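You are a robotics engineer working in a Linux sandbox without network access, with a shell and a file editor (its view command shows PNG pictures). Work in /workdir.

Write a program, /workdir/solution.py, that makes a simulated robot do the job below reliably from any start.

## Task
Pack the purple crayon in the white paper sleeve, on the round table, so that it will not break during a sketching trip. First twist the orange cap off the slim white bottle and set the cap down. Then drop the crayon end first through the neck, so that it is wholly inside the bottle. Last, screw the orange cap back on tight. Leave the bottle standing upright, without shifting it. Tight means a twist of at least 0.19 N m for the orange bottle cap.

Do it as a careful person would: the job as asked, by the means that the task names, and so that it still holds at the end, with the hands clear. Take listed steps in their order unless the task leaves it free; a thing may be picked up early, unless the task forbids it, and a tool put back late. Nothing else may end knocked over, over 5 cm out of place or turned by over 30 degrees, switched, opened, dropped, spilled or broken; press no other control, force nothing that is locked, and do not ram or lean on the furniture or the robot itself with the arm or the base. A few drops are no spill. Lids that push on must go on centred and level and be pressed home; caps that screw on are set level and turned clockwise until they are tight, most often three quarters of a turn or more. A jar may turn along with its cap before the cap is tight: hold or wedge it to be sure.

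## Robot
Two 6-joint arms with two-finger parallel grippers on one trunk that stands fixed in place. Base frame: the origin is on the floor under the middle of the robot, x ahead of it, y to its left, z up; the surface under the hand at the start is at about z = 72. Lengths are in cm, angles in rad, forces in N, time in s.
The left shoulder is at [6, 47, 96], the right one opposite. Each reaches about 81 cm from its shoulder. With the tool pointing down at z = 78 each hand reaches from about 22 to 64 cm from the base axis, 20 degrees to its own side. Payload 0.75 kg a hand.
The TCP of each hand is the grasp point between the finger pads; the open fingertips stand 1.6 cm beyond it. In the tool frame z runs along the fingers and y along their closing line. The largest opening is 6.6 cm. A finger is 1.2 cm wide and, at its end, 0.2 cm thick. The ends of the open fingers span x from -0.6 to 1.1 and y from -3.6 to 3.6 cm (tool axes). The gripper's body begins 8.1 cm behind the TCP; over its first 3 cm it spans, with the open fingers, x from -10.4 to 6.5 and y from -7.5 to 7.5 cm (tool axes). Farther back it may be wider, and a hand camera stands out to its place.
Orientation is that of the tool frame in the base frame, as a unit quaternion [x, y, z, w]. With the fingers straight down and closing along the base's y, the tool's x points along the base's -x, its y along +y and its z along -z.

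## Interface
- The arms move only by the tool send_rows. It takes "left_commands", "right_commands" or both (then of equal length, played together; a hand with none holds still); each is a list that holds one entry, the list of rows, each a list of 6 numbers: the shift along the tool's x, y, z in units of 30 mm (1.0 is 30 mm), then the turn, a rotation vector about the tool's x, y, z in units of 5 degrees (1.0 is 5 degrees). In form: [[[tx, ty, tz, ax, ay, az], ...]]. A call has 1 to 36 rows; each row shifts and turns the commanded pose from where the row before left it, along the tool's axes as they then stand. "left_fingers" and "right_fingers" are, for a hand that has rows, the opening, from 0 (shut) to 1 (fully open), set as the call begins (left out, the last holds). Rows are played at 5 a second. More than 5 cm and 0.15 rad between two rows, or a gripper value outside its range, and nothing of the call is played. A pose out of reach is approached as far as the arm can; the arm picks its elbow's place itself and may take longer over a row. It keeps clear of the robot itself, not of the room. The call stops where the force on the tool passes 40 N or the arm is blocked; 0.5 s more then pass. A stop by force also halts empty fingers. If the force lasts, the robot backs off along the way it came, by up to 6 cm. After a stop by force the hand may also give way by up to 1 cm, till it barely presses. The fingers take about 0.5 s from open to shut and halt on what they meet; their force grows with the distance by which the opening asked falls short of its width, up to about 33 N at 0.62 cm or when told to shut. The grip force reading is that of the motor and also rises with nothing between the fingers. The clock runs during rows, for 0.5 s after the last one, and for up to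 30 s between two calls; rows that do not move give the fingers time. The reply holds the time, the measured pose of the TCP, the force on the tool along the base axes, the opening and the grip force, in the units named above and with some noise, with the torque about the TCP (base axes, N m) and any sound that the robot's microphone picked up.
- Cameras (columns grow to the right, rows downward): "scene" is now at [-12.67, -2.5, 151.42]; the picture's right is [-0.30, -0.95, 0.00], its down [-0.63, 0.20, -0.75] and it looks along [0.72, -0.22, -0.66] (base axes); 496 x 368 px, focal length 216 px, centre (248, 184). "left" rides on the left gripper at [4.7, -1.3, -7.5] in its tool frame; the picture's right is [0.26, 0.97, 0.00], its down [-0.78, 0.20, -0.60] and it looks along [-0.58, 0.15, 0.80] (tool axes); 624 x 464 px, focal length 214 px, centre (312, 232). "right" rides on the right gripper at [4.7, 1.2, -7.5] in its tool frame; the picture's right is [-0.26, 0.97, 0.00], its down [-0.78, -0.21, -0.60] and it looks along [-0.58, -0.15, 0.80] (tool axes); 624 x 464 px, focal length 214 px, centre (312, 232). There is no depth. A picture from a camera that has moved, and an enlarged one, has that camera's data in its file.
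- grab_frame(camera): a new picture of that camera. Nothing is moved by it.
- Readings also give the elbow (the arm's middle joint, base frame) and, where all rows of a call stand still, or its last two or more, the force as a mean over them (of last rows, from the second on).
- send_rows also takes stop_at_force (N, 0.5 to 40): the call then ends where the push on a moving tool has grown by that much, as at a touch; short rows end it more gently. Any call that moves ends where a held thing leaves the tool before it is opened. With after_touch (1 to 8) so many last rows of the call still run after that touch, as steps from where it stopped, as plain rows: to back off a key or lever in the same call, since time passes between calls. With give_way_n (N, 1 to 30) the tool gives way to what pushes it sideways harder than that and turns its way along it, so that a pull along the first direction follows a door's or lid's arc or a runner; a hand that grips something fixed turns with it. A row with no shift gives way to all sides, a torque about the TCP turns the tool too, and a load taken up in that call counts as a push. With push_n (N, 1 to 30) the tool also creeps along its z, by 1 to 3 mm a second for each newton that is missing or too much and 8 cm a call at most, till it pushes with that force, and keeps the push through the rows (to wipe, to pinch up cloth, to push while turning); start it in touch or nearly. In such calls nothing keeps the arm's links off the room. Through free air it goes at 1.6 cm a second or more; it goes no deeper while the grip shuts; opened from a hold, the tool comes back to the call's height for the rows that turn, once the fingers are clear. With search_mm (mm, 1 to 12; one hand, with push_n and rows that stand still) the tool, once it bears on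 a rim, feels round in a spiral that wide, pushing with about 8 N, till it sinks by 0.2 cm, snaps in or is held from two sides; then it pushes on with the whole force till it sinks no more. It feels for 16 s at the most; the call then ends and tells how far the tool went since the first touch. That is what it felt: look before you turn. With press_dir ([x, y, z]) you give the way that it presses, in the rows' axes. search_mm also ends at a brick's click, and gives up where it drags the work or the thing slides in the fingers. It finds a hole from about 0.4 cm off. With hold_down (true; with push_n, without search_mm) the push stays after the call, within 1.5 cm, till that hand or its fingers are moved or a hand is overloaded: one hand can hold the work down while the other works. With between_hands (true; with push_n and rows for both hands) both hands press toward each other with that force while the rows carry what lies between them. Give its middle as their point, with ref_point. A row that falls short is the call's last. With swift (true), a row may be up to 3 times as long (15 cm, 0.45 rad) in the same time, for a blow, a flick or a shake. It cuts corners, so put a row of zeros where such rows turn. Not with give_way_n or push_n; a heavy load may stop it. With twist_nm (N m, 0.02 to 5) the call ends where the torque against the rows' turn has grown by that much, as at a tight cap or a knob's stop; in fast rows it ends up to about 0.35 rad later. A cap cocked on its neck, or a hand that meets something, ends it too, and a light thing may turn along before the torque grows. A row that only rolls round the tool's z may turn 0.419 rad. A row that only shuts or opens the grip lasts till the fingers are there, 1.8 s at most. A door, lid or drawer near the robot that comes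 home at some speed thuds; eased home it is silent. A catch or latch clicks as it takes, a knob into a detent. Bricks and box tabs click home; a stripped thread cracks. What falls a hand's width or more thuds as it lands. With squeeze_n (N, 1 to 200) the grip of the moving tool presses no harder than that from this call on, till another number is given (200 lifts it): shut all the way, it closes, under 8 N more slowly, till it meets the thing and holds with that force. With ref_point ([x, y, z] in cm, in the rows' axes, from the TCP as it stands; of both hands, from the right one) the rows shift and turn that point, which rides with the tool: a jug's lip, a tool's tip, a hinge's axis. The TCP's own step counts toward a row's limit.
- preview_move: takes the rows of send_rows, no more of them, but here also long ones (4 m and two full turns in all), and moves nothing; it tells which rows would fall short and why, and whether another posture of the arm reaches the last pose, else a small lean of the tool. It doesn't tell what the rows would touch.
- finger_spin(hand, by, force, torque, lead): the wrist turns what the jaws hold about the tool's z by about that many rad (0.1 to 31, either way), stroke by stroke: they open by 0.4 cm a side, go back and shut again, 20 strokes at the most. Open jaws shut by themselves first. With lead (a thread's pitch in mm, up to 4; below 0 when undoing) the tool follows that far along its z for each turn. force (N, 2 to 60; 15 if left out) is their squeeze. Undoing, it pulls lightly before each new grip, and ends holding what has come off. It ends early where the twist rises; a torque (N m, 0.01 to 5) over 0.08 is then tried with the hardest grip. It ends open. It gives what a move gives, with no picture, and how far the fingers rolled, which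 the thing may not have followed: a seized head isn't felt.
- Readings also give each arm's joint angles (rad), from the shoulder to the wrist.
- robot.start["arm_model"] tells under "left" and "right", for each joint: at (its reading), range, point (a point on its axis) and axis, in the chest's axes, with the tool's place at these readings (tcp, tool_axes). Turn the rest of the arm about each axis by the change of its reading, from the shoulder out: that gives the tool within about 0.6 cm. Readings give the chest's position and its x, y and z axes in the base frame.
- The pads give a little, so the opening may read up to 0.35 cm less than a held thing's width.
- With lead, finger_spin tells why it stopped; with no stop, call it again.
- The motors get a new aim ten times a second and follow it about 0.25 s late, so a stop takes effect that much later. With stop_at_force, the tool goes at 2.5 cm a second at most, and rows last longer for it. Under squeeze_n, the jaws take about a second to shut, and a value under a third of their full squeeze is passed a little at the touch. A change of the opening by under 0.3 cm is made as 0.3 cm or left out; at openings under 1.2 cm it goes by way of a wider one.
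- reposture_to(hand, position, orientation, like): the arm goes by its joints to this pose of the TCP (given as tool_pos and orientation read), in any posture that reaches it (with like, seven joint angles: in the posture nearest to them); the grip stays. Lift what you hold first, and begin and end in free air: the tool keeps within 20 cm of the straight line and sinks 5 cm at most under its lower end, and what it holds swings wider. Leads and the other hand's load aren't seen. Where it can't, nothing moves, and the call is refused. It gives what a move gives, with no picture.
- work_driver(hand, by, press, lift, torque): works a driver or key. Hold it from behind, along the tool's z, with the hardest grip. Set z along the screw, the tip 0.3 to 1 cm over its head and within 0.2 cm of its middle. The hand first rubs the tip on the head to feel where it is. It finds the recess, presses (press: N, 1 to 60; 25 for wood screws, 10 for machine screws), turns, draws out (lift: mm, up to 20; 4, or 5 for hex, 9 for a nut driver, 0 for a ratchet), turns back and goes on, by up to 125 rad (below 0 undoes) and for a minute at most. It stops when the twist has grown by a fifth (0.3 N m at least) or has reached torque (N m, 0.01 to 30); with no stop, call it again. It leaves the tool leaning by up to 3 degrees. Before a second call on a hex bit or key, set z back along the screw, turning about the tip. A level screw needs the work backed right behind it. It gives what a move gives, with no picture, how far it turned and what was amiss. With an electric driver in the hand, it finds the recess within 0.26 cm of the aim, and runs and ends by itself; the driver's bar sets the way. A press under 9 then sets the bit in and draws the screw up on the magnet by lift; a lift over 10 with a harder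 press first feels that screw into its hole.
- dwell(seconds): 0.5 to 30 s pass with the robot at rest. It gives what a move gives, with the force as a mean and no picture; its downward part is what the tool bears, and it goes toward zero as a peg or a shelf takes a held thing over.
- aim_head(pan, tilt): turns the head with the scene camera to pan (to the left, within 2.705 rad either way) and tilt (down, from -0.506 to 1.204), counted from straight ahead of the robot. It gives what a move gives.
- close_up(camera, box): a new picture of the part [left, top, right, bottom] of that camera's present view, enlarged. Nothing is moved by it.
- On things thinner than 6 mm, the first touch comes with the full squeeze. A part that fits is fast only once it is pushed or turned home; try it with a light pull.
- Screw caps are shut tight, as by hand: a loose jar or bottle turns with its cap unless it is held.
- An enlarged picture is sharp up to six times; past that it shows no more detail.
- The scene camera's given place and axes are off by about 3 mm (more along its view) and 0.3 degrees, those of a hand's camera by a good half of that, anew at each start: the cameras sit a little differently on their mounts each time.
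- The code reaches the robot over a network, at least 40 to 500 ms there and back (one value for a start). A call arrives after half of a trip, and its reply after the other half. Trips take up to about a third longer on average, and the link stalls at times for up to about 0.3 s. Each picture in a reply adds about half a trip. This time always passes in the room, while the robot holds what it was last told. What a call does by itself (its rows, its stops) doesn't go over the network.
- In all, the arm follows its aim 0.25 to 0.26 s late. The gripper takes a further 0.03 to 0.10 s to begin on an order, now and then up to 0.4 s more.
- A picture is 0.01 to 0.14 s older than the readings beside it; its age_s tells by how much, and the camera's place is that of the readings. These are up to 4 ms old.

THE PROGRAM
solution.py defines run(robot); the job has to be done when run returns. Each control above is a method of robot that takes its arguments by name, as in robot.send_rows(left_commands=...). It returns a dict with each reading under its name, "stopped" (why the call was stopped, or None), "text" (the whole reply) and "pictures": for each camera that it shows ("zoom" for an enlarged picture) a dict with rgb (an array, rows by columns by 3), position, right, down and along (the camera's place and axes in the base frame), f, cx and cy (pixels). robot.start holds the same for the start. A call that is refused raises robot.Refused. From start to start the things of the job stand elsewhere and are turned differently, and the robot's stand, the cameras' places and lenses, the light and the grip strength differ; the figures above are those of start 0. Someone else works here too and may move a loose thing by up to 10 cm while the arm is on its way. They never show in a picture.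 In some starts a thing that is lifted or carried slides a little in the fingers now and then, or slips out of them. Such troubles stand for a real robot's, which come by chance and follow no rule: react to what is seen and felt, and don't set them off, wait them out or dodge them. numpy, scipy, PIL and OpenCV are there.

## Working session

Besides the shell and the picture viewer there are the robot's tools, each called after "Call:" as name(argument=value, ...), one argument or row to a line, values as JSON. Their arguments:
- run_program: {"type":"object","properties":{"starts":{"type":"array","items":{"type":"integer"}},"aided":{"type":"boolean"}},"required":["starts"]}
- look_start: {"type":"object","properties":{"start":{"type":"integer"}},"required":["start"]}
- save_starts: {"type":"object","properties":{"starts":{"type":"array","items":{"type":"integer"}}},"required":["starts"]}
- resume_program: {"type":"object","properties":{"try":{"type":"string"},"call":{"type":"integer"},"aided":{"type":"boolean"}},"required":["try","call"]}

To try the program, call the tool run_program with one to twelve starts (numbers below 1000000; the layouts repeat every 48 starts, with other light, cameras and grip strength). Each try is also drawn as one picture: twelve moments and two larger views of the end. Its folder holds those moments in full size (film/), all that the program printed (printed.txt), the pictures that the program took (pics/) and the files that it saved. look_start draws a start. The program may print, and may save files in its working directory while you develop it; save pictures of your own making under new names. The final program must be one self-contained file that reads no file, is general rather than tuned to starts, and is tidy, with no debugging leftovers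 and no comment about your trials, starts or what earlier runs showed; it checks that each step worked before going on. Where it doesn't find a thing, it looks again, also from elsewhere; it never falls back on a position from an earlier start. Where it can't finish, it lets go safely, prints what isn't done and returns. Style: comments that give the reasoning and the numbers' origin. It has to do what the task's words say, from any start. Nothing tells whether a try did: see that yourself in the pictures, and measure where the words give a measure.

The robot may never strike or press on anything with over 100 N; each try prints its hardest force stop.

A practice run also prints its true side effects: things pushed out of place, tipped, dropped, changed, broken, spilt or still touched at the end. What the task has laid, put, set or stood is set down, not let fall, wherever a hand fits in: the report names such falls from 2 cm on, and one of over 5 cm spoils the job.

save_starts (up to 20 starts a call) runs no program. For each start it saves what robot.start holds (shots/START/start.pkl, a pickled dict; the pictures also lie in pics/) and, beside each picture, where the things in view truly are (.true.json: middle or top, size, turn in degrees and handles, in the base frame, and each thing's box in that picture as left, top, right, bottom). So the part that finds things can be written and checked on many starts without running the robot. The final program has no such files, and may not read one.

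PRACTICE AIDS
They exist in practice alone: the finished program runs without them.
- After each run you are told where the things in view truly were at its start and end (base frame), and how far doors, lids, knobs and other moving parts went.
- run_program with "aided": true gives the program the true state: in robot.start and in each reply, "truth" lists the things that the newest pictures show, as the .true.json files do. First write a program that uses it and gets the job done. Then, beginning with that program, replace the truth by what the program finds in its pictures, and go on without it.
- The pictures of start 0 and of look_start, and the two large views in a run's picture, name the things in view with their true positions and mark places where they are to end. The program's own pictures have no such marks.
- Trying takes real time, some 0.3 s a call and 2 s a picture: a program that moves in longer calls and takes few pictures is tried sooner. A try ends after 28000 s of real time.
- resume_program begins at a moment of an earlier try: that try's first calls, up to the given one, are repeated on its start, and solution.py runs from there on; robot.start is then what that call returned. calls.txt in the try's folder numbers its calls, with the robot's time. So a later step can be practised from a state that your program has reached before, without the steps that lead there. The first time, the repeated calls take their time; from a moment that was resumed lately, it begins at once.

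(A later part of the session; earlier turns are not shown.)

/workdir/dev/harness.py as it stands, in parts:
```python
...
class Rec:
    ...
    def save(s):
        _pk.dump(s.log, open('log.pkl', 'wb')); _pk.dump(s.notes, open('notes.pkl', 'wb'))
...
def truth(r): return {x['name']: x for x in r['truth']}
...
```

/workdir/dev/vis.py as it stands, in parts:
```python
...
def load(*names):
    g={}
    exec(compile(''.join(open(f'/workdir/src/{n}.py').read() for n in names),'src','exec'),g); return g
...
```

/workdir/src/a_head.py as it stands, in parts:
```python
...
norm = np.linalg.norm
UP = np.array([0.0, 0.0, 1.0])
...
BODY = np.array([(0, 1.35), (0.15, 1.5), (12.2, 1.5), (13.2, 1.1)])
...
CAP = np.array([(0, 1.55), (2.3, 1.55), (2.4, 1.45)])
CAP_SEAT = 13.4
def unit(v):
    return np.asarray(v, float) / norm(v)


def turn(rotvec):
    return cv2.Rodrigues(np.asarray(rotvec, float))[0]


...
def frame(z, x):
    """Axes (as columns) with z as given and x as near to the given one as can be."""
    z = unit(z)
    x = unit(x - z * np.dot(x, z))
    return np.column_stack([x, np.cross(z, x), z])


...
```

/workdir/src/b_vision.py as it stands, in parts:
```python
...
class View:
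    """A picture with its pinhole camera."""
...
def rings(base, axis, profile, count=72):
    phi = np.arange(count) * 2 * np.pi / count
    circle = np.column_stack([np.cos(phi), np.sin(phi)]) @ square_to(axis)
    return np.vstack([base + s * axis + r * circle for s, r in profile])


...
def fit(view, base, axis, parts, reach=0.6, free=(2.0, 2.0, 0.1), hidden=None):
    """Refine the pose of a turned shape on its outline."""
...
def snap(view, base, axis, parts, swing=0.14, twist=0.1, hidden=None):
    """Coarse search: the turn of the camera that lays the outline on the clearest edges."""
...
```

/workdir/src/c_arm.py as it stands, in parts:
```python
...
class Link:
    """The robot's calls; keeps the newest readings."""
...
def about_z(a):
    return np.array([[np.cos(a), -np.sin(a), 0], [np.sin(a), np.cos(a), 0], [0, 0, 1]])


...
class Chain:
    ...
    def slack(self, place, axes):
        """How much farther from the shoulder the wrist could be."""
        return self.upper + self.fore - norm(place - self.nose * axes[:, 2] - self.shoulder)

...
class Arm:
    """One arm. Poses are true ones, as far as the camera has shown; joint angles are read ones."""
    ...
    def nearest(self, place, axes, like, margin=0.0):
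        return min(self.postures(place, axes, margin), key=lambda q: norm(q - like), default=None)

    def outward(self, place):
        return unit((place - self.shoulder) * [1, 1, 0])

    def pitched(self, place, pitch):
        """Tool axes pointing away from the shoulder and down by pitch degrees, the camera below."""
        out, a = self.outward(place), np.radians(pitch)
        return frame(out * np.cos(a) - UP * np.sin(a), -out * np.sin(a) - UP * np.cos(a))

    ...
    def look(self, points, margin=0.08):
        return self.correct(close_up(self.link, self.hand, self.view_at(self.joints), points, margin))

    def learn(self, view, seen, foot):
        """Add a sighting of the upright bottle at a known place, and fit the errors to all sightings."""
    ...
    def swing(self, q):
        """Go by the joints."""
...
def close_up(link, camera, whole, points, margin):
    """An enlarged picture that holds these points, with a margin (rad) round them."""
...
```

```bash
cd /workdir && python - <<'E'
import pickle,numpy as np
for s in range(34):
    st=pickle.load(open(f'shots/{s}/start.pkl','rb')); p=st['pictures']['scene']
    print(s,st['chest position'],st['head pan, tilt'],np.round(p['position'],1),p['f'],st['left_tool_pos'],st['right_tool_pos'])
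E
cat > dev/e10.py <<'E'

CAPPED=[(BODY,pale),(CAP+[CAP_SEAT,0],orange)]
def park(A):
    p=np.array([24,np.sign(A.shoulder[1])*38,104.]); A.swing(A.nearest(p,A.pitched(p,90),np.array([0,0,2,0,1.4,0])))
def run(robot):
    robot=Rec(robot); link=Link(robot)
    try:
        T=truth(robot.start); b=np.array(T['empty varnish bottle']['centre']); b[2]=72; c=np.array(T['crayon']['centre'])
        L,R=Arm(link,'left'),Arm(link,'right')
        park(L); park(R)
        scene=View(robot.start['pictures']['scene'])
        close_up(link,'scene',scene,np.array([[x,y,z] for x in (24,68) for y in (-38,30) for z in (72,80)]),0)
        close_up(link,'scene',scene,np.array([b,b+16*UP]),0)
        close_up(link,'scene',scene,np.array([c]),0)
        A=min((L,R),key=lambda a:norm(a.shoulder-c))
        out=A.outward(b); left=np.cross(UP,out)
        for back,side,height,roll,steep in [(12,9,22,0,0),(2,0,23,1.4,0),(2,0,23,-1.4,0),(12,-9,22,0,0),(20,0,21,0,0),(14,0,23,0,35)]:
            for more in range(0,50,2):
                p=b-(back+more)*out+side*left+height*UP
                z=turn(left*np.radians(steep))@unit(b+9*UP-p)
                ax=frame(z,-out-UP)@about_z(roll)
                q=A.nearest(p,ax,np.array([0,0,2,0,1.4,0]),0.1)
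                if q is not None and A.chain.slack(p,ax)>1: break
            A.swing(q)
            v=A.look(rings(b,UP,np.vstack([BODY,CAP+[CAP_SEAT,0]]),8),0.16 if not A.sightings else 0.08)
            f=fit(v,*snap(v,b,UP,CAPPED),CAPPED); m=A.learn(v,f,b)
            print(A.hand,q,(f.base+10*f.axis-b-10*UP),np.degrees(f.axis[:2]),f.share,'miss',round(m,1),np.degrees(A.errors[:6]),A.errors[6:9])
        out=A.outward(c)
        for more in range(0,50,2):
            p=c-more*out+22*UP; ax=frame(c-p,-out-UP); q=A.nearest(p,ax,np.array([0,0,2,0,1.4,0]),0.1)
            if q is not None and A.chain.slack(p,ax)>1: break
        A.swing(q); A.look(np.array([c]),0.2); link('grab_frame',camera=A.hand)
    finally: robot.save()
E
cat src/a_head.py src/b_vision.py src/c_arm.py dev/harness.py dev/e10.py > solution.py
```

```text
0 [-0.0, -0.0, 96.0] [-0.302, 0.723] [-12.7  -2.5 151.4] 215.7 [28.47, 5.68, 109.26] [29.13, -20.21, 113.72]
1 [-0.0, -0.0, 95.99] [-0.421, 0.944] [-14.   -3.  149.7] 223.1 [29.02, 0.85, 105.42] [35.5, -36.24, 107.95]
2 [0.02, -0.01, 95.99] [-0.08, 1.019] [-13.9  -0.6 149.1] 200.7 [28.99, 1.52, 105.39] [38.38, -32.93, 110.75]
3 [-0.0, 0.01, 96.0] [0.119, 0.808] [-12.7   1.  150.7] 252.9 [28.45, 5.74, 105.52] [36.91, -33.21, 110.41]
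4 [-0.01, -0.0, 95.99] [0.052, 0.766] [-12.5   0.4 151.1] 236.6 [29.05, 0.93, 105.42] [28.75, -30.43, 115.86]
5 [-0.0, -0.01, 96.01] [0.01, 0.805] [-1.270e+01  1.000e-01  1.507e+02] 198.2 [27.62, 8.75, 105.58] [32.26, -14.62, 105.6]
6 [-0.0, 0.01, 96.0] [-0.229, 0.867] [-13.2  -1.8 150.2] 252.3 [27.05, 10.58, 109.39] [31.19, -16.84, 109.2]
7 [0.0, 0.0, 95.99] [-0.309, 0.789] [-13.   -2.5 150.9] 196.3 [28.83, 3.24, 105.41] [33.86, -24.57, 105.65]
8 [0.01, -0.01, 96.02] [-0.202, 0.838] [-13.   -1.6 150.5] 225.4 [28.28, 6.54, 107.78] [35.56, -22.05, 105.73]
9 [-0.02, -0.01, 96.0] [0.093, 0.801] [-12.7   0.7 150.8] 235.4 [28.89, 2.09, 105.51] [27.33, -22.56, 115.14]
10 [0.0, -0.0, 96.0] [-0.391, 0.712] [-12.9  -3.2 151.5] 220.2 [28.82, 3.49, 105.49] [33.57, -29.71, 107.96]
11 [0.0, -0.01, 96.0] [0.105, 0.789] [-12.6   0.8 150.9] 257.5 [32.39, 14.35, 105.57] [32.58, -13.8, 105.59]
12 [0.01, -0.0, 96.01] [-0.449, 0.815] [-13.5  -3.5 150.7] 198.5 [28.17, 6.91, 109.56] [30.44, -18.15, 109.36]
13 [0.01, 0.02, 95.99] [-0.251, 0.787] [-12.8  -2.  150.9] 223.2 [28.55, 5.32, 108.81] [28.19, -21.51, 114.62]
14 [0.0, -0.01, 96.0] [-0.454, 0.686] [-13.   -3.8 151.7] 185.7 [39.62, 46.97, 107.61] [34.43, -37.85, 107.97]
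15 [-0.01, 0.01, 95.99] [0.091, 0.827] [-12.8   0.7 150.6] 250.4 [34.63, 23.53, 108.22] [28.49, -5.49, 105.51]
16 [0.01, -0.01, 96.0] [-0.005, 0.984] [-13.6  -0.  149.4] 212.0 [29.02, 0.78, 105.47] [42.78, -37.81, 105.73]
17 [0.01, 0.0, 96.0] [-0.497, 1.025] [-14.7  -3.2 149.1] 229.9 [27.94, 7.65, 105.59] [37.79, -32.44, 110.63]
18 [-0.0, 0.01, 95.99] [0.007, 0.709] [-1.220e+01  1.000e-01  1.515e+02] 237.2 [28.85, 3.09, 105.36] [26.98, -23.0, 114.53]
19 [-0.01, 0.02, 96.01] [-0.18, 0.738] [-12.5  -1.5 151.3] 250.7 [28.6, 5.03, 105.48] [31.98, -26.97, 112.11]
20 [-0.01, 0.0, 96.0] [-0.354, 0.986] [-14.1  -2.4 149.4] 214.1 [27.42, 9.51, 107.94] [33.96, -24.48, 110.75]
21 [0.01, 0.02, 96.0] [-0.464, 0.871] [-13.8  -3.4 150.2] 219.6 [28.83, 3.61, 107.63] [34.08, -24.28, 110.49]
22 [0.0, 0.0, 96.01] [0.005, 0.812] [-12.7   0.  150.7] 226.3 [28.47, 5.75, 108.26] [30.15, -18.58, 111.28]
23 [-0.01, 0.0, 95.99] [-0.072, 0.904] [-13.2  -0.5 150. ] 239.0 [28.32, 6.6, 109.84] [35.6, -21.9, 105.62]
24 [0.0, -0.0, 95.98] [-0.108, 0.742] [-12.4  -0.9 151.3] 190.8 [28.67, 4.63, 105.51] [28.12, -21.54, 114.1]
25 [-0.0, 0.01, 96.0] [-0.178, 1.037] [-14.   -1.2 148.9] 190.9 [39.62, 47.08, 103.66] [31.37, -27.73, 115.87]
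26 [-0.0, -0.02, 96.01] [0.08, 1.038] [-14.    0.5 149. ] 188.9 [28.8, 3.55, 105.53] [38.78, -31.83, 105.69]
27 [0.0, -0.01, 95.99] [-0.051, 0.627] [-12.   -0.4 152.2] 210.9 [28.27, 6.57, 105.56] [34.84, -23.1, 105.66]
28 [-0.01, 0.03, 96.01] [-0.101, 0.792] [-12.6  -0.8 150.8] 228.7 [28.95, 1.4, 105.43] [31.27, -39.62, 110.14]
29 [-0.01, -0.01, 96.01] [0.082, 0.927] [-13.3   0.6 149.8] 206.8 [29.02, 1.15, 105.47] [27.07, -31.89, 118.48]
30 [0.01, 0.01, 96.0] [0.077, 0.764] [-12.5   0.6 151.1] 227.2 [28.88, 3.27, 105.49] [37.65, -28.91, 107.74]
31 [-0.01, -0.0, 96.0] [0.431, 1.134] [-15.2   2.5 148.4] 195.3 [27.77, 8.58, 110.28] [31.01, -17.09, 105.65]
32 [0.0, 0.0, 95.97] [-0.18, 0.946] [-13.5  -1.3 149.7] 203.7 [27.38, 9.63, 105.5] [30.48, -18.1, 111.76]
33 [0.01, 0.0, 96.0] [0.232, 0.792] [-12.8   1.9 150.8] 215.7 [32.37, 14.49, 105.64] [27.79, -8.17, 105.6]
```

Call:
run_program(
  starts=[0,1,5,9,11,12,15,22,23,30,32,6],
  aided=true,
)

```text
start 0: the program ran to its end; ended at 21 s after 20 calls; force stops 0; side effects: none; picture: runs/013_start0/film.png
truly, at the start (base frame, cm): empty varnish bottle middle [54.2, -12.2, 79.5], turned -52.0 degrees; crayon middle [39.4, 1.5, 72.4], turned 23.0 degrees; orange bottle cap middle [54.2, -12.2, 86.6], turned -52.0 degrees; white bottle cap middle [30.0, -40.0, 73.1], turned -135.0 degrees
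truly, at the end (base frame, cm): empty varnish bottle middle [54.2, -12.2, 79.5], turned -52.0 degrees; crayon middle [39.4, 1.5, 72.4], turned 23.0 degrees; orange bottle cap middle [54.2, -12.2, 86.6], turned -52.0 degrees; narrow white paintbrush middle [62.2, 11.1, 79.2], turned -157.0 degrees; black round paintbrush middle [67.0, 8.5, 84.4], turned -153.0 degrees; white bottle cap middle [30.0, -40.0, 73.1], turned -135.0 degrees; wide white paintbrush middle [65.2, 11.2, 79.3], turned -138.0 degrees; fine round paintbrush middle [67.3, 9.6, 83.2], turned -130.0 degrees; capped round paintbrush middle [68.4, 10.0, 85.7], turned -147.0 degrees; brown round paintbrush middle [67.7, 9.9, 82.8], turned -130.0 degrees; red brush pot middle [63.2, 12.6, 77.0], turned -135.0 degrees; wide orange flat paintbrush middle [65.4, 18.1, 83.9], turned -107.0 degrees; orange round paintbrush middle [68.5, 12.0, 84.0], turned -142.0 degrees; small dark flat paintbrush middle [66.5, 16.0, 81.7], turned -114.0 degrees; medium flat paintbrush middle [67.2, 14.9, 82.1], turned -99.0 degrees; dark flat paintbrush middle [66.9, 16.8, 83.5], turned -115.0 degrees
left [-0.55  0.81  0.94 -0.83  1.01  0.86] [ 0.26 -0.3   0.95] [3.25 2.18] [1. 1.] miss 0.1 [-0.64 -0.01 -0.08  2.42 -0.11  2.5 ] [ 0.   -0.01  0.01]
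left [-0.88  0.75  0.91 -0.04  0.87  1.36] [ 0.23  0.21 -0.2 ] [ 0.14 -0.52] [0.93 1.  ] miss 0.2 [-0.92 -0.38  0.67  2.53 -0.9   2.03] [ 0.02 -0.01 -0.07]
left [-0.87  0.76  0.89 -0.04  0.88 -1.44] [ 0.16  0.26 -0.09] [-0.09 -0.09] [0.66 0.82] miss 0.4 [-0.94 -0.27  0.57  2.35 -1.02  2.18] [ 0.11 -0.05 -0.14]
left [-1.2   0.81  0.93  0.79  1.03 -0.9 ] [-0.22  0.24  0.24] [-0.74 -0.07] [0.88 0.62] miss 1.4 [-0.96 -0.28  0.68  2.4  -1.2   1.98] [ 0.1  -0.08 -0.16]
left [-0.87  0.35  1.89 -0.04 -0.12 -0.03] [-0.21  0.88  0.21] [-1.71  1.54] [0.76 0.6 ] miss 2.8 [-1.08  0.01  0.23  2.64 -0.98  1.66] [ 0.1  -0.09 -0.22]
left [-0.87  0.8   0.71 -0.05  1.4  -0.03] [-0.04  0.   -0.04] [0.01 0.08] [0.95 0.93] miss 0.3 [-1.09  0.07  0.14  2.66 -0.95  1.62] [ 0.09 -0.1  -0.25]

start 1: the program crashed; ended at 17 s after 13 calls; force stops 0; side effects: none; picture: runs/013_start1/film.png
truly, at the start (base frame, cm): empty varnish bottle middle [38.5, -16.3, 79.5], turned 172.0 degrees; crayon middle [53.0, -12.5, 72.4], turned -70.0 degrees; orange bottle cap middle [38.5, -16.3, 86.6], turned 172.0 degrees; white bottle cap middle [33.5, -43.6, 73.1], turned -135.0 degrees; water tub middle [43.3, -62.5, 78.2], turned -153.0 degrees; narrow white paintbrush middle [65.7, 7.6, 79.2], turned -157.0 degrees; paint tube middle [58.1, -52.1, 72.7], turned 130.0 degrees
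truly, at the end (base frame, cm): empty varnish bottle middle [38.5, -16.3, 79.5], turned 172.0 degrees; crayon middle [53.0, -12.5, 72.4], turned -70.0 degrees; orange bottle cap middle [38.5, -16.3, 86.6], turned 172.0 degrees; white bottle cap middle [33.5, -43.6, 73.1], turned -135.0 degrees; water tub middle [43.3, -62.5, 78.2], turned -153.0 degrees; paint tube middle [68.8, -42.4, 72.7], turned 131.0 degrees; paint tube middle [70.2, -44.3, 72.7], turned 131.0 degrees; tube cap middle [72.3, -39.3, 73.1], turned 131.0 degrees; tube cap middle [73.7, -41.2, 73.1], turned 131.0 degrees; paint tube middle [71.9, -46.0, 72.7], turned 131.0 degrees
right [ 1.48 -0.05  2.32 -1.07  1.    1.6 ] [-1.92  2.51 -0.  ] [-2.04 -3.06] [0.94 0.76] miss 2.6 [-2.23 -0.26 -0.49  1.67  2.32 -2.87] [-0.1  -0.05  0.03]
right [ 0.8   0.19  1.72 -0.03  1.06  1.45] [ 0.72 -0.57  0.18] [-1.62 -0.29] [0.66 0.67] miss 0.2 [-1.65  0.68 -1.76  2.51  3.92 -2.03] [-0.09  0.04  0.09]
right [ 0.79  0.18  1.74 -0.04  1.04 -1.36] [-0.2   0.04 -0.03] [-0.19 -0.16] [0.73 1.  ] miss 0.4 [-1.73  0.94 -2.02  2.49  4.02 -1.97] [-0.02 -0.02  0.02]
right [ 0.07 -0.07  2.35  1.03  0.93 -1.56] [ 0.44 -0.48  0.74] [-0.6  -1.66] [0.92 0.71] miss 2.7 [-1.42  0.49 -1.46  2.14  3.76 -1.65] [-0.   -0.03  0.14]
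Traceback (most recent call last):
  File "solution.py", line 537, in run
    A.swing(q)
    ~~~~~~~^^^
  File "solution.py", line 459, in swing
    place, axes = self.chain.forward(q + self.band(q)[0])
                                         ~~~~~~~~~^^^
  File "solution.py", line 396, in band
    upper, fore = np.sin(q[1] + self.chain.kink), np.sin(q[1] + q[2])
                         ~^^^
TypeError: 'NoneType' object is not subscriptable

start 5: the program ran to its end; ended at 21 s after 20 calls; force stops 0; side effects: none; picture: runs/013_start5/film.png
truly, at the start (base frame, cm): empty varnish bottle middle [36.3, -7.4, 79.5], turned 33.0 degrees; crayon middle [49.4, 8.6, 72.4], turned -103.0 degrees; orange bottle cap middle [36.3, -7.4, 86.6], turned 33.0 degrees; white bottle cap middle [30.0, -40.0, 73.1], turned -135.0 degrees; narrow white paintbrush middle [62.2, 11.1, 79.2], turned -157.0 degrees; wide orange flat paintbrush middle [65.4, 18.1, 83.9], turned -107.0 degrees
truly, at the end (base frame, cm): empty varnish bottle middle [36.3, -7.4, 79.5], turned 33.0 degrees; crayon middle [49.4, 8.6, 72.4], turned -103.0 degrees; narrow white paintbrush middle [62.2, 11.1, 79.2], turned -157.0 degrees; black round paintbrush middle [67.0, 8.5, 84.4], turned -153.0 degrees; orange bottle cap middle [36.3, -7.4, 86.6], turned 33.0 degrees; wide orange flat paintbrush middle [65.4, 18.1, 83.9], turned -107.0 degrees; capped round paintbrush middle [68.4, 10.0, 85.7], turned -147.0 degrees; wide white paintbrush middle [65.2, 11.2, 79.3], turned -138.0 degrees; fine round paintbrush middle [67.3, 9.6, 83.2], turned -130.0 degrees; dark flat paintbrush middle [66.9, 16.8, 83.5], turned -115.0 degrees; brown round paintbrush middle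 [67.7, 9.9, 82.8], turned -130.0 degrees; small dark flat paintbrush middle [66.5, 16.0, 81.7], turned -114.0 degrees; medium flat paintbrush middle [67.2, 14.9, 82.1], turned -99.0 degrees; orange round paintbrush middle [68.5, 12.0, 84.0], turned -142.0 degrees; red brush pot middle [63.2, 12.6, 77.0], turned -135.0 degrees; white bottle cap middle [30.0, -40.0, 73.1], turned -135.0 degrees
left [-0.62  0.36  1.73 -1.04  0.89  1.27] [-1.23  1.01 -2.23] [-1.85 -3.87] [0.98 1.  ] miss 0.8 [ 1.19 -0.25 -0.07 -4.53  0.18  0.51] [ 0.04  0.02 -0.03]
left [-1.08  0.65  1.    0.08  1.22  1.39] [-0.36 -1.05  0.64] [-0.88  1.22] [1.   0.98] miss 0.4 [ 2.14  0.28 -0.56 -4.95  1.66  1.84] [ 0.06 -0.05  0.09]
left [-1.1   0.64  1.    0.09  1.19 -1.43] [ 0.02 -0.25  0.03] [-0.31 -0.43] [0.63 0.84] miss 1.0 [ 2.25 -0.2   0.01 -5.14  1.52  1.92] [-0.01  0.05  0.25]
left [-1.54  0.37  1.73  1.13  0.86 -1.31] [-0.19 -0.02 -0.04] [-0.32  0.07] [0.92 1.  ] miss 0.7 [ 2.27 -0.3   0.06 -5.14  1.55  1.89] [-0.02  0.08  0.31]
left [-1.1  -0.01  2.44  0.09 -0.35 -0.03] [-0.5  -0.23 -0.07] [0.2  0.28] [0.87 1.  ] miss 3.9 [ 2.37 -0.36  0.15 -5.27  1.5   2.11] [-0.04  0.09  0.3 ]
left [-1.1   0.35  1.48  0.09  1.12 -0.04] [0.07 0.01 0.02] [-0.12 -0.01] [0.94 1.  ] miss 0.5 [ 2.37 -0.39  0.18 -5.29  1.5   2.17] [-0.04  0.09  0.32]

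start 9: the program ran to its end; ended at 23 s after 20 calls; force stops 0; side effects: none; picture: runs/013_start9/film.png
truly, at the start (base frame, cm): empty varnish bottle middle [39.0, -15.7, 79.5], turned 86.0 degrees; crayon middle [31.5, 7.2, 72.4], turned -150.0 degrees; orange bottle cap middle [39.0, -15.7, 86.6], turned 86.0 degrees; narrow white paintbrush middle [62.2, 11.1, 79.2], turned -157.0 degrees; black round paintbrush middle [67.0, 8.5, 84.4], turned -153.0 degrees; capped round paintbrush middle [68.4, 10.0, 85.7], turned -147.0 degrees
truly, at the end (base frame, cm): empty varnish bottle middle [39.0, -15.7, 79.5], turned 86.0 degrees; crayon middle [31.5, 7.2, 72.4], turned -150.0 degrees; orange bottle cap middle [39.0, -15.7, 86.6], turned 86.0 degrees; white bottle cap middle [30.0, -40.0, 73.1], turned -135.0 degrees; narrow white paintbrush middle [62.2, 11.1, 79.2], turned -157.0 degrees; wide white paintbrush middle [65.2, 11.2, 79.3], turned -138.0 degrees; red brush pot middle [63.2, 12.6, 77.0], turned -135.0 degrees; black round paintbrush middle [67.0, 8.5, 84.4], turned -153.0 degrees; water tub middle [39.7, -59.0, 78.2], turned -153.0 degrees; wide orange flat paintbrush middle [65.4, 18.1, 83.9], turned -107.0 degrees; fine round paintbrush middle [67.3, 9.6, 83.2], turned -130.0 degrees; brown round paintbrush middle [67.7, 9.9, 82.8], turned -130.0 degrees; capped round paintbrush middle [68.4, 10.0, 85.7], turned -147.0 degrees; dark flat paintbrush middle [66.9, 16.8, 83.5], turned -115.0 degrees; orange round paintbrush middle [68.5, 12.0, 84.0], turned -142.0 degrees; dark putty eraser middle [69.0, -2.8, 72.9]
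left [-0.72  0.6   1.31 -0.93  0.93  1.05] [-0.9   0.6  -1.09] [-1.72 -0.84] [0.89 0.91] miss 0.3 [ 0.3  -0.25 -0.35 -1.09 -0.73 -2.55] [-0.03  0.01 -0.  ]
left [-1.09  0.9   0.57  0.02  1.29  1.44] [ 0.64 -0.63  1.11] [-1.49  1.38] [0.93 1.  ] miss 0.3 [ 1.23  0.21  0.14 -2.95  0.25  0.54] [-0.3   0.01 -0.07]
left [-1.11  0.89  0.56  0.05  1.27 -1.41] [ 0.39 -0.17  0.1 ] [0.   0.25] [0.54 0.89] miss 0.7 [ 1.21  0.29 -0.01 -3.13  0.52  0.92] [-0.18  0.14 -0.09]
left [-1.48  0.6   1.31  0.98  0.92 -1.06] [-0.15 -0.02  0.19] [-0.81  0.24] [0.84 0.65] miss 1.0 [ 1.26  0.13  0.26 -3.24  0.4   0.98] [-0.18  0.14 -0.05]
left [-1.11  0.21  2.12  0.06 -0.23 -0.02] [-0.54  0.79  0.18] [-1.9   3.36] [0.86 0.55] miss 5.2 [ 1.29  0.22  0.12 -3.27  0.46  0.91] [-0.21  0.14 -0.07]
left [-1.11  0.67  0.93  0.06  1.35 -0.02] [-0.1   0.02  0.08] [0.16 0.43] [0.99 0.95] miss 1.0 [ 1.27  0.23  0.1  -3.21  0.47  0.78] [-0.22  0.12 -0.07]

start 11: the program ran to its end; ended at 22 s after 20 calls; force stops 0; side effects: none; picture: runs/013_start11/film.png
truly, at the start (base frame, cm): empty varnish bottle middle [42.6, -4.4, 79.5], turned -156.0 degrees; crayon middle [41.4, 9.0, 72.4], turned -36.0 degrees; orange bottle cap middle [42.6, -4.4, 86.6], turned -156.0 degrees; narrow white paintbrush middle [62.2, 11.1, 79.2], turned -157.0 degrees; wide orange flat paintbrush middle [65.4, 18.1, 83.9], turned -107.0 degrees; white bottle cap middle [30.0, -40.0, 73.1], turned -135.0 degrees; dark flat paintbrush middle [66.9, 16.8, 83.5], turned -115.0 degrees; black round paintbrush middle [67.0, 8.5, 84.4], turned -153.0 degrees; capped round paintbrush middle [68.4, 10.0, 85.7], turned -147.0 degrees; wide white paintbrush middle [65.2, 11.2, 79.3], turned -138.0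 degrees; small dark flat paintbrush middle [66.5, 16.0, 81.7], turned -114.0 degrees; fine round paintbrush middle [67.3, 9.6, 83.2], turned -130.0 degrees; medium flat paintbrush middle [67.2, 14.9, 82.1], turned -99.0 degrees; brown round paintbrush middle [67.7, 9.9, 82.8], turned -130.0 degrees; orange round paintbrush middle [68.5, 12.0, 84.0], turned -142.0 degrees; red brush pot middle [63.2, 12.6, 77.0], turned -135.0 degrees
truly, at the end (base frame, cm): empty varnish bottle middle [42.6, -4.4, 79.5], turned -156.0 degrees; crayon middle [41.4, 9.0, 72.4], turned -36.0 degrees; orange bottle cap middle [42.6, -4.4, 86.6], turned -156.0 degrees; narrow white paintbrush middle [62.2, 11.1, 79.2], turned -157.0 degrees; black round paintbrush middle [67.0, 8.5, 84.4], turned -153.0 degrees; wide white paintbrush middle [65.2, 11.2, 79.3], turned -138.0 degrees; wide orange flat paintbrush middle [65.4, 18.1, 83.9], turned -107.0 degrees; fine round paintbrush middle [67.3, 9.6, 83.2], turned -130.0 degrees; capped round paintbrush middle [68.4, 10.0, 85.7], turned -147.0 degrees; red brush pot middle [63.2, 12.6, 77.0], turned -135.0 degrees; dark flat paintbrush middle [66.9, 16.8, 83.5], turned -115.0 degrees; brown round paintbrush middle [67.7, 9.9, 82.8], turned -130.0 degrees; small dark flat paintbrush middle [66.5, 16.0, 81.7], turned -114.0 degrees; medium flat paintbrush middle [67.2, 14.9, 82.1], turned -99.0 degrees; orange round paintbrush middle [68.5, 12.0, 84.0], turned -142.0 degrees; white bottle cap middle [30.0, -40.0, 73.1], turned -135.0 degrees
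left [-0.52  0.38  1.69 -1.03  0.89  1.25] [-1.61  0.83 -1.84] [-0.28 -3.15] [0.99 1.  ] miss 0.5 [ 0.77 -0.22 -0.3  -3.5  -0.69  0.5 ] [ 0.02  0.02 -0.01]
left [-0.97  0.69  0.93  0.06  1.26  1.39] [ 0.17 -0.6   0.34] [-0.69 -0.1 ] [0.94 0.96] miss 0.8 [ 1.32 -0.38  0.23 -4.26 -0.53  1.37] [ 0.07 -0.17  0.08]
left [-0.97  0.69  0.92  0.07  1.26 -1.42] [-0.16 -0.04 -0.1 ] [ 0.15 -0.5 ] [0.66 0.87] miss 0.8 [ 1.38 -0.72  0.63 -4.26 -0.81  1.28] [ 0.01 -0.17  0.17]
left [-1.41  0.4   1.68  1.1   0.9  -1.28] [-0.05  0.2  -0.18] [-0.14 -0.25] [0.97 1.  ] miss 0.6 [ 1.29 -0.55  0.37 -4.1  -0.73  0.98] [-0.01 -0.15  0.12]
left [-0.97  0.02  2.41  0.07 -0.3  -0.02] [-0.02  0.14 -0.06] [-0.02  0.11] [0.95 1.  ] miss 0.8 [ 1.27 -0.56  0.36 -4.08 -0.73  0.99] [-0.02 -0.15  0.13]
left [-0.97  0.38  1.43  0.07  1.17 -0.02] [ 0.08 -0.01  0.01] [-0.24 -0.05] [0.98 1.  ] miss 0.7 [ 1.28 -0.58  0.38 -4.12 -0.72  1.07] [-0.02 -0.14  0.14]

start 12: the program ran to its end; ended at 25 s after 20 calls; force stops 0; side effects: none; picture: runs/013_start12/film.png
truly, at the start (base frame, cm): empty varnish bottle middle [37.6, -6.2, 79.5], turned -153.0 degrees; crayon middle [51.1, -4.6, 72.4], turned -75.0 degrees; orange bottle cap middle [37.6, -6.2, 86.6], turned -153.0 degrees; white bottle cap middle [30.0, -40.0, 73.1], turned -135.0 degrees
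truly, at the end (base frame, cm): empty varnish bottle middle [37.6, -6.2, 79.5], turned -153.0 degrees; crayon middle [51.1, -4.6, 72.4], turned -75.0 degrees; orange bottle cap middle [37.6, -6.2, 86.6], turned -153.0 degrees; black round paintbrush middle [67.0, 8.5, 84.4], turned -153.0 degrees; narrow white paintbrush middle [62.2, 11.1, 79.2], turned -157.0 degrees; capped round paintbrush middle [68.4, 10.0, 85.7], turned -147.0 degrees; fine round paintbrush middle [67.3, 9.6, 83.2], turned -130.0 degrees; wide white paintbrush middle [65.2, 11.2, 79.3], turned -138.0 degrees; brown round paintbrush middle [67.7, 9.9, 82.8], turned -130.0 degrees; linseed oil bottle middle [72.8, -12.8, 79.1], turned -170.0 degrees; orange round paintbrush middle [68.5, 12.0, 84.0], turned -142.0 degrees; dark putty eraser middle [69.0, -2.8, 72.9]; red brush pot middle [63.2, 12.6, 77.0], turned -135.0 degrees; medium flat paintbrush middle [67.2, 14.9, 82.1], turned -99.0 degrees; small dark flat paintbrush middle [66.5, 16.0, 81.7], turned -114.0 degrees; dark flat paintbrush middle [66.9, 16.8, 83.5], turned -115.0 degrees
right [ 1.49  0.1   2.12 -1.1   0.93  1.49] [ 0.8  -0.26  0.93] [-2.55 -0.06] [0.98 0.93] miss 0.7 [-0.03 -0.12 -0.2   2.29 -1.11 -1.33] [-0.03 -0.   -0.01]
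right [ 0.91  0.41  1.38 -0.04  1.23  1.42] [-0.18  0.53  0.13] [ 0.79 -0.31] [0.63 0.84] miss 0.3 [ 0.06 -0.62  0.87  1.37 -1.83 -0.91] [-0.06 -0.09 -0.02]
right [ 0.91  0.42  1.36 -0.02  1.25 -1.38] [-0.17  0.27  0.01] [ 0.19 -0.23] [0.72 0.83] miss 0.2 [ 0.04 -0.64  0.87  1.15 -1.77 -0.75] [ 0.03 -0.05 -0.03]
right [ 0.33  0.12  2.1   1.08  0.96 -1.48] [-0.21  0.04 -0.05] [ 0.1 -0.2] [0.95 0.98] miss 0.6 [-0.05 -0.54  0.79  1.22 -1.81 -0.89] [ 0.01 -0.05 -0.09]
right [ 0.91 -0.35  2.78 -0.02 -0.3   0.02] [-0.45 -0.52  0.11] [-1.28 -1.68] [0.86 0.69] miss 3.0 [-0.05 -0.53  0.76  1.22 -1.81 -0.89] [-0.02 -0.05 -0.08]
right [ 0.91  0.02  1.93 -0.02  1.04  0.02] [ 0.03  0.02 -0.02] [-0.21 -0.17] [1. 1.] miss 0.6 [-0.05 -0.51  0.73  1.23 -1.77 -0.91] [-0.02 -0.05 -0.09]

start 15: the program ran to its end; ended at 21 s after 20 calls; force stops 0; side effects: none; picture: runs/013_start15/film.png
truly, at the start (base frame, cm): empty varnish bottle middle [43.6, 7.9, 79.5], turned -22.0 degrees; crayon middle [35.6, 19.9, 72.4], turned 107.0 degrees; orange bottle cap middle [43.6, 7.9, 86.6], turned -22.0 degrees; capped round paintbrush middle [46.3, 50.4, 85.7], turned -102.0 degrees; black round paintbrush middle [46.4, 48.4, 84.4], turned -108.0 degrees; narrow white paintbrush middle [41.1, 46.8, 79.2], turned -112.0 degrees; fine round paintbrush middle [45.8, 49.3, 83.2], turned -85.0 degrees; brown round paintbrush middle [45.8, 49.9, 82.8], turned -85.0 degrees; wide white paintbrush middle [43.2, 49.0, 79.3], turned -93.0 degrees; orange round paintbrush middle [44.9, 52.0, 84.0], turned -97.0 degrees; wide orange flat paintbrush middle [38.4, 54.1, 83.9], turned -62.0 degrees; dark flat paintbrush middle [40.5, 54.2, 83.5], turned -70.0 degrees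; medium flat paintbrush middle [41.9, 53.1, 82.1], turned -54.0 degrees; small dark flat paintbrush middle [40.7, 53.3, 81.7], turned -69.0 degrees; red brush pot middle [40.8, 48.6, 77.0], turned -90.0 degrees; white bottle cap middle [54.5, -12.1, 73.1], turned -90.0 degrees
truly, at the end (base frame, cm): empty varnish bottle middle [43.6, 7.9, 79.5], turned -22.0 degrees; crayon middle [35.6, 19.9, 72.4], turned 107.0 degrees; orange bottle cap middle [43.6, 7.9, 86.6], turned -22.0 degrees; narrow white paintbrush middle [41.1, 46.8, 79.2], turned -112.0 degrees; black round paintbrush middle [46.4, 48.4, 84.4], turned -108.0 degrees; wide white paintbrush middle [43.2, 49.0, 79.3], turned -93.0 degrees; fine round paintbrush middle [45.8, 49.3, 83.2], turned -85.0 degrees; capped round paintbrush middle [46.3, 50.4, 85.7], turned -102.0 degrees; red brush pot middle [40.8, 48.6, 77.0], turned -90.0 degrees; orange round paintbrush middle [44.9, 52.0, 84.0], turned -97.0 degrees; medium flat paintbrush middle [41.9, 53.1, 82.1], turned -54.0 degrees; small dark flat paintbrush middle [40.7, 53.3, 81.7], turned -69.0 degrees; wide orange flat paintbrush middle [38.4, 54.1, 83.9], turned -62.0 degrees; dark flat paintbrush middle [40.5, 54.2, 83.5], turned -70.0 degrees; dark putty eraser middle [55.8, 41.8, 72.9]; linseed oil bottle middle [65.5, 37.4, 79.1], turned -125.0 degrees
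left [-0.27  0.17  2.03 -1.09  0.91  1.44] [2.1  0.54 3.2 ] [0.63 7.1 ] [0.9  0.78] miss 2.6 [-2.9   0.82 -0.32  6.29 -1.38 -0.4 ] [-0.08 -0.02  0.06]
left [-0.75  0.49  1.22 -0.11  1.3   1.41] [-0.48 -0.57 -0.1 ] [-0.08  0.92] [0.83 0.85] miss 0.4 [-2.58  1.18 -1.19  6.91 -0.26 -0.13] [-0.01  0.08  0.1 ]
left [-0.76  0.49  1.24 -0.12  1.28 -1.4 ] [-0.08  0.05 -0.08] [-0.08  0.25] [0.81 0.85] miss 0.5 [-2.6   1.36 -1.4   6.98 -0.17 -0.21] [-0.01  0.02  0.03]
left [-1.3   0.14  2.05  0.97  0.91 -1.44] [-0.27 -0.49  0.38] [-0.6  -0.05] [1. 1.] miss 1.3 [-2.36  0.88 -0.89  6.71 -0.31 -0.09] [0.01 0.02 0.23]
left [-0.76 -0.27  2.73 -0.12 -0.34  0.  ] [0.63 0.82 0.36] [-1.28  0.28] [0.99 0.75] miss 7.4 [-2.55  1.09 -1.12  6.92 -0.2  -0.61] [ 0.03 -0.01  0.2 ]
left [-0.76  0.07  1.86 -0.12  1.04  0.01] [0.19 0.24 0.04] [-0.6  -0.16] [1. 1.] miss 1.8 [-2.53  1.09 -1.12  6.81 -0.2  -0.34] [0.03 0.   0.2 ]

start 22: the program ran to its end; ended at 24 s after 20 calls; force stops 0; side effects: none; picture: runs/013_start22/film.png
truly, at the start (base frame, cm): empty varnish bottle middle [33.7, -10.5, 79.5], turned -160.0 degrees; crayon middle [43.7, -0.8, 72.4], turned 30.0 degrees; orange bottle cap middle [33.7, -10.5, 86.6], turned -160.0 degrees; white bottle cap middle [30.0, -40.0, 73.1], turned -135.0 degrees; narrow white paintbrush middle [62.2, 11.1, 79.2], turned -157.0 degrees
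truly, at the end (base frame, cm): empty varnish bottle middle [33.7, -10.5, 79.5], turned -160.0 degrees; crayon middle [43.7, -0.8, 72.4], turned 30.0 degrees; orange bottle cap middle [33.7, -10.5, 86.6], turned -160.0 degrees; narrow white paintbrush middle [62.2, 11.1, 79.2], turned -157.0 degrees; black round paintbrush middle [67.0, 8.5, 84.4], turned -153.0 degrees; wide white paintbrush middle [65.2, 11.2, 79.3], turned -138.0 degrees; fine round paintbrush middle [67.3, 9.6, 83.2], turned -130.0 degrees; capped round paintbrush middle [68.4, 10.0, 85.7], turned -147.0 degrees; brown round paintbrush middle [67.7, 9.9, 82.8], turned -130.0 degrees; red brush pot middle [63.2, 12.6, 77.0], turned -135.0 degrees; orange round paintbrush middle [68.5, 12.0, 84.0], turned -142.0 degrees; medium flat paintbrush middle [67.2, 14.9, 82.1], turned -99.0 degrees; wide orange flat paintbrush middle [65.4, 18.1, 83.9], turned -107.0 degrees; small dark flat paintbrush middle [66.5, 16.0, 81.7], turned -114.0 degrees; dark flat paintbrush middle [66.9, 16.8, 83.5], turned -115.0 degrees; dark putty eraser middle [69.0, -2.8, 72.9]
right [ 1.61 -0.03  2.29 -1.08  0.99  1.58] [-0.29  0.88  0.34] [-1.31 -2.73] [0.97 0.78] miss 0.9 [-0.54 -0.33 -0.39  2.07  0.82 -3.69] [-0.07 -0.03 -0.02]
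right [ 0.93  0.23  1.67 -0.04  1.1   1.46] [-0.26  0.55 -0.06] [ 0.74 -0.7 ] [0.59 0.91] miss 0.5 [-0.55 -0.81  0.73  0.99  0.18 -3.13] [-0.04  0.06 -0.22]
right [ 0.93  0.24  1.65 -0.02  1.12 -1.35] [-0.33 -0.29 -0.06] [-0.01  0.2 ] [0.87 0.98] miss 0.2 [-0.61 -0.48  0.39  1.07  0.07 -3.17] [ 0.01 -0.09 -0.3 ]
right [ 0.24 -0.02  2.28  1.06  0.99 -1.53] [-0.14 -0.2   0.06] [-0.09  1.86] [0.61 0.7 ] miss 1.2 [-0.63 -0.38  0.32  1.09  0.09 -2.97] [ 0.01 -0.11 -0.3 ]
right [ 0.93 -0.65  2.96 -0.02 -0.2   0.05] [-0.36 -0.44  0.17] [-1.34 -1.65] [0.79 0.72] miss 2.7 [-0.63 -0.35  0.28  1.1   0.11 -2.95] [-0.01 -0.11 -0.3 ]
right [ 0.93 -0.16  2.14 -0.02  0.99  0.05] [-0.07 -0.05 -0.08] [-0.11 -0.29] [0.96 1.  ] miss 0.8 [-0.63 -0.28  0.21  1.08  0.14 -2.91] [-0.02 -0.11 -0.34]

start 23: the program ran to its end; ended at 20 s after 20 calls; force stops 0; side effects: none; picture: runs/013_start23/film.png
truly, at the start (base frame, cm): empty varnish bottle middle [56.6, -12.5, 79.5], turned 24.0 degrees; crayon middle [38.1, 7.1, 72.4], turned -179.0 degrees; orange bottle cap middle [56.6, -12.5, 86.6], turned 24.0 degrees; white bottle cap middle [30.0, -40.0, 73.1], turned -135.0 degrees
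truly, at the end (base frame, cm): empty varnish bottle middle [56.6, -12.5, 79.5], turned 24.0 degrees; crayon middle [38.1, 7.1, 72.4], turned -179.0 degrees; orange bottle cap middle [56.6, -12.5, 86.6], turned 24.0 degrees; narrow white paintbrush middle [62.2, 11.1, 79.2], turned -157.0 degrees; wide white paintbrush middle [65.2, 11.2, 79.3], turned -138.0 degrees; black round paintbrush middle [67.0, 8.5, 84.4], turned -153.0 degrees; red brush pot middle [63.2, 12.6, 77.0], turned -135.0 degrees; fine round paintbrush middle [67.3, 9.6, 83.2], turned -130.0 degrees; white bottle cap middle [30.0, -40.0, 73.1], turned -135.0 degrees; wide orange flat paintbrush middle [65.4, 18.1, 83.9], turned -107.0 degrees; capped round paintbrush middle [68.4, 10.0, 85.7], turned -147.0 degrees; brown round paintbrush middle [67.7, 9.9, 82.8], turned -130.0 degrees; small dark flat paintbrush middle [66.5, 16.0, 81.7], turned -114.0 degrees; dark flat paintbrush middle [66.9, 16.8, 83.5], turned -115.0 degrees; medium flat paintbrush middle [67.2, 14.9, 82.1], turned -99.0 degrees; orange round paintbrush middle [68.5, 12.0, 84.0], turned -142.0 degrees
left [-0.54  0.9   0.78 -0.8   1.05  0.79] [-0.81  0.09  0.51] [1.33 0.78] [0.75 0.96] miss 0.3 [-0.33  0.27 -0.13  1.17 -1.39 -0.04] [-0.02  0.    0.02]
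left [-0.86  0.85  0.72 -0.02  0.98  1.4 ] [ 0.25  0.54 -0.8 ] [ 0.52 -1.52] [0.67 0.86] miss 0.9 [-1.13 -0.65  1.41  1.83 -3.2  -1.77] [ 0.17  0.05 -0.17]
left [-0.85  0.86  0.69 -0.03  1.01 -1.37] [-0.06  0.18 -0.2 ] [ 0.34 -0.85] [0.62 0.8 ] miss 1.2 [-1.16 -0.96  2.04  1.88 -3.91 -1.97] [ 0.19  0.01 -0.18]
left [-1.17  0.91  0.74  0.76  1.12 -0.75] [-0.05 -0.15 -0.07] [ 0.01 -0.74] [0.73 0.87] miss 1.7 [-1.17 -0.89  1.84  1.98 -3.77 -2.34] [ 0.21  0.04 -0.17]
left [-0.85  0.41  1.79 -0.03 -0.04  0.04] [ 0.07  0.63 -0.18] [-0.52 -0.56] [0.65 0.88] miss 4.1 [-1.32 -0.4   1.1   2.27 -3.51 -2.73] [ 0.21  0.01 -0.3 ]
left [-0.84  0.73  0.85 -0.04  1.31  0.05] [0.02 0.05 0.03] [-0.15 -0.16] [0.75 0.98] miss 0.5 [-1.3  -0.4   1.11  2.21 -3.53 -2.63] [ 0.21  0.03 -0.29]

start 30: the program ran to its end; ended at 25 s after 20 calls; force stops 0; side effects: none; picture: runs/013_start30/film.png
truly, at the start (base frame, cm): empty varnish bottle middle [61.1, -18.5, 79.5], turned 114.0 degrees; crayon middle [42.9, 10.1, 72.4], turned -142.0 degrees; orange bottle cap middle [61.1, -18.5, 86.6], turned 114.0 degrees; white bottle cap middle [33.5, -43.6, 73.1], turned -135.0 degrees
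truly, at the end (base frame, cm): empty varnish bottle middle [61.1, -18.5, 79.5], turned 114.0 degrees; crayon middle [42.9, 10.1, 72.4], turned -142.0 degrees; narrow white paintbrush middle [65.7, 7.6, 79.2], turned -157.0 degrees; wide orange flat paintbrush middle [69.0, 14.6, 83.9], turned -107.0 degrees; wide white paintbrush middle [68.7, 7.6, 79.3], turned -138.0 degrees; red brush pot middle [66.7, 9.0, 77.0], turned -135.0 degrees; dark flat paintbrush middle [70.5, 13.2, 83.5], turned -115.0 degrees; black round paintbrush middle [70.6, 4.9, 84.4], turned -153.0 degrees; small dark flat paintbrush middle [70.0, 12.4, 81.7], turned -114.0 degrees; medium flat paintbrush middle [70.7, 11.4, 82.1], turned -99.0 degrees; fine round paintbrush middle [70.8, 6.0, 83.2], turned -130.0 degrees; capped round paintbrush middle [71.9, 6.4, 85.7], turned -147.0 degrees; brown round paintbrush middle [71.2, 6.4, 82.8], turned -130.0 degrees; orange round paintbrush middle [72.1, 8.5, 84.0], turned -142.0 degrees; white bottle cap middle [33.5, -43.6, 73.1], turned -135.0 degrees; orange bottle cap middle [61.1, -18.5, 86.6], turned 114.0 degrees
left [-0.57  0.96  0.7  -0.84  0.91  0.79] [-1.15  0.58 -1.19] [-0.28 -1.58] [0.92 0.92] miss 0.2 [ 0.04 -0.07 -0.27 -0.97 -1.64 -1.16] [-0.02  0.01  0.02]
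left [-0.87  0.92  0.67  0.02  0.8   1.42] [ 0.61  0.07 -0.15] [-0.04 -1.01] [0.98 0.99] miss 1.3 [-0.17 -0.73  1.37 -1.49 -2.91 -0.96] [ 0.03 -0.05 -0.19]
left [-0.87  0.93  0.64  0.03  0.82 -1.38] [-0.13 -0.35 -0.02] [-0.18 -0.44] [0.88 1.  ] miss 1.7 [-0.13 -0.68  1.25 -1.39 -2.76 -1.28] [-0.09 -0.02 -0.21]
left [-1.17  0.98  0.67  0.87  0.96 -0.77] [-0.21 -0.2   0.02] [-0.46 -0.53] [0.92 0.8 ] miss 1.7 [-0.1  -0.44  0.8  -1.38 -2.51 -1.51] [-0.06  0.03 -0.24]
left [-0.87  0.61  1.44  0.02  0.1   0.03] [ 0.05  0.3  -0.31] [ 0.3  -0.42] [0.83 0.8 ] miss 2.0 [-0.14  0.22 -0.21 -1.27 -2.2  -1.62] [-0.09  0.01 -0.44]
left [-0.87  0.81  0.71  0.02  1.26  0.03] [ 0.2  -0.04  0.2 ] [-0.   -0.32] [0.94 1.  ] miss 1.3 [-0.12 -0.21  0.42 -1.37 -2.38 -1.47] [-0.08  0.03 -0.27]

start 32: the program ran to its end; ended at 23 s after 20 calls; force stops 0; side effects: none; picture: runs/013_start32/film.png
truly, at the start (base frame, cm): empty varnish bottle middle [44.1, -3.5, 79.5], turned 144.0 degrees; crayon middle [37.6, -6.8, 72.4], turned -48.0 degrees; orange bottle cap middle [44.1, -3.5, 86.6], turned 144.0 degrees; narrow white paintbrush middle [62.2, 11.1, 79.2], turned -157.0 degrees; white bottle cap middle [30.0, -40.0, 73.1], turned -135.0 degrees; wide orange flat paintbrush middle [65.4, 18.1, 83.9], turned -107.0 degrees
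truly, at the end (base frame, cm): empty varnish bottle middle [44.1, -3.5, 79.5], turned 144.0 degrees; crayon middle [37.6, -6.8, 72.4], turned -48.0 degrees; orange bottle cap middle [44.1, -3.5, 86.6], turned 144.0 degrees; narrow white paintbrush middle [62.2, 11.1, 79.2], turned -157.0 degrees; black round paintbrush middle [67.0, 8.5, 84.4], turned -153.0 degrees; wide white paintbrush middle [65.2, 11.2, 79.3], turned -138.0 degrees; fine round paintbrush middle [67.3, 9.6, 83.2], turned -130.0 degrees; capped round paintbrush middle [68.4, 10.0, 85.7], turned -147.0 degrees; brown round paintbrush middle [67.7, 9.9, 82.8], turned -130.0 degrees; red brush pot middle [63.2, 12.6, 77.0], turned -135.0 degrees; orange round paintbrush middle [68.5, 12.0, 84.0], turned -142.0 degrees; dark putty eraser middle [69.0, -2.8, 72.9]; medium flat paintbrush middle [67.2, 14.9, 82.1], turned -99.0 degrees; small dark flat paintbrush middle [66.5, 16.0, 81.7], turned -114.0 degrees; wide orange flat paintbrush middle [65.4, 18.1, 83.9], turned -107.0 degrees; dark flat paintbrush middle [66.9, 16.8, 83.5], turned -115.0 degrees
right [ 1.34  0.25  1.9  -1.07  0.89  1.37] [-0.34  1.42  0.47] [-1.38 -0.47] [0.9 0.8] miss 0.5 [-0.6  -0.19  0.06  1.74  1.12 -0.17] [-0.02 -0.02 -0.  ]
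right [ 0.86  0.66  0.96 -0.03  1.37  1.4 ] [-0.01 -0.23 -0.06] [-0.54  0.36] [0.6  0.67] miss 0.4 [-0.76  0.12 -0.56  2.36  1.45 -0.51] [-0.08  0.04 -0.02]
right [ 0.86  0.65  0.97 -0.04  1.36 -1.39] [-0.34  0.3   0.07] [ 0.1  -0.28] [0.93 0.84] miss 0.4 [-0.83  0.34 -0.82  2.13  1.55 -0.29] [ 0.07  0.04 -0.09]
right [ 0.37  0.24  1.92  1.04  0.87 -1.37] [ 0.03 -0.26  0.27] [-0.09 -1.26] [0.91 0.55] miss 2.1 [-0.78  0.2  -0.63  2.05  1.43 -0.33] [ 0.06  0.03 -0.05]
right [ 0.87 -0.14  2.61 -0.04 -0.37  0.01] [-0.34 -0.34  0.21] [-1.14 -1.39] [0.62 0.45] miss 1.7 [-0.78  0.24 -0.68  2.06  1.47 -0.43] [ 0.06  0.03 -0.06]
right [ 0.87  0.2   1.7  -0.04  1.05  0.01] [ 0.03 -0.04 -0.02] [-0.3  -0.08] [0.97 0.7 ] miss 0.8 [-0.79  0.28 -0.73  2.08  1.5  -0.49] [ 0.06  0.03 -0.07]

start 6: the program ran to its end; ended at 20 s after 20 calls; force stops 0; side effects: none; picture: runs/013_start6/film.png
truly, at the start (base frame, cm): empty varnish bottle middle [55.2, -7.2, 79.5], turned 153.0 degrees; crayon middle [52.0, -0.9, 72.4], turned 68.0 degrees; orange bottle cap middle [55.2, -7.2, 86.6], turned 153.0 degrees; white bottle cap middle [30.0, -40.0, 73.1], turned -135.0 degrees
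truly, at the end (base frame, cm): empty varnish bottle middle [55.2, -7.2, 79.5], turned 153.0 degrees; crayon middle [52.0, -0.9, 72.4], turned 68.0 degrees; orange bottle cap middle [55.2, -7.2, 86.6], turned 153.0 degrees; black round paintbrush middle [67.0, 8.5, 84.4], turned -153.0 degrees; narrow white paintbrush middle [62.2, 11.1, 79.2], turned -157.0 degrees; capped round paintbrush middle [68.4, 10.0, 85.7], turned -147.0 degrees; fine round paintbrush middle [67.3, 9.6, 83.2], turned -130.0 degrees; wide white paintbrush middle [65.2, 11.2, 79.3], turned -138.0 degrees; brown round paintbrush middle [67.7, 9.9, 82.8], turned -130.0 degrees; orange round paintbrush middle [68.5, 12.0, 84.0], turned -142.0 degrees; red brush pot middle [63.2, 12.6, 77.0], turned -135.0 degrees; dark putty eraser middle [69.0, -2.8, 72.9]; medium flat paintbrush middle [67.2, 14.9, 82.1], turned -99.0 degrees; linseed oil bottle middle [72.8, -12.8, 79.1], turned -170.0 degrees; small dark flat paintbrush middle [66.5, 16.0, 81.7], turned -114.0 degrees; dark flat paintbrush middle [66.9, 16.8, 83.5], turned -115.0 degrees
right [ 1.11  0.39  1.68 -1.03  0.89  1.25] [0.51 0.5  0.94] [-2.94  0.52] [1. 1.] miss 0.9 [-0.44 -0.27 -0.19  3.24  0.18 -1.26] [-0.04 -0.01 -0.  ]
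right [ 0.69  0.7   0.91 -0.06  1.26  1.42] [-0.44  0.53 -0.02] [0.82 0.25] [0.6  0.85] miss 0.7 [-0.75 -0.75  0.84  2.87 -1.01 -1.49] [-0.14 -0.15 -0.06]
right [ 0.69  0.71  0.89 -0.05  1.28 -1.37] [0.13 0.21 0.13] [-0.08  0.21] [0.89 1.  ] miss 0.8 [-0.78 -0.82  0.94  2.85 -0.94 -1.28] [-0.1  -0.03 -0.01]
right [ 0.26  0.4   1.67  0.98  0.91 -1.23] [-0.39 -0.42  0.16] [ 0.26 -1.35] [0.75 0.68] miss 3.2 [-0.86 -0.71  0.77  3.03 -0.95 -1.92] [-0.12 -0.05 -0.01]
right [ 0.7   0.03  2.4  -0.05 -0.3   0.03] [-0.23 -0.22 -0.13] [-0.38 -0.43] [0.78 1.  ] miss 1.1 [-0.86 -0.73  0.76  3.03 -0.97 -1.96] [-0.15 -0.05  0.01]
right [ 0.69  0.39  1.41 -0.05  1.18  0.03] [ 0.04 -0.03 -0.01] [-0.33  0.01] [0.98 1.  ] miss 0.8 [-0.87 -0.7   0.71  3.07 -0.93 -2.04] [-0.15 -0.06  0.  ]
```

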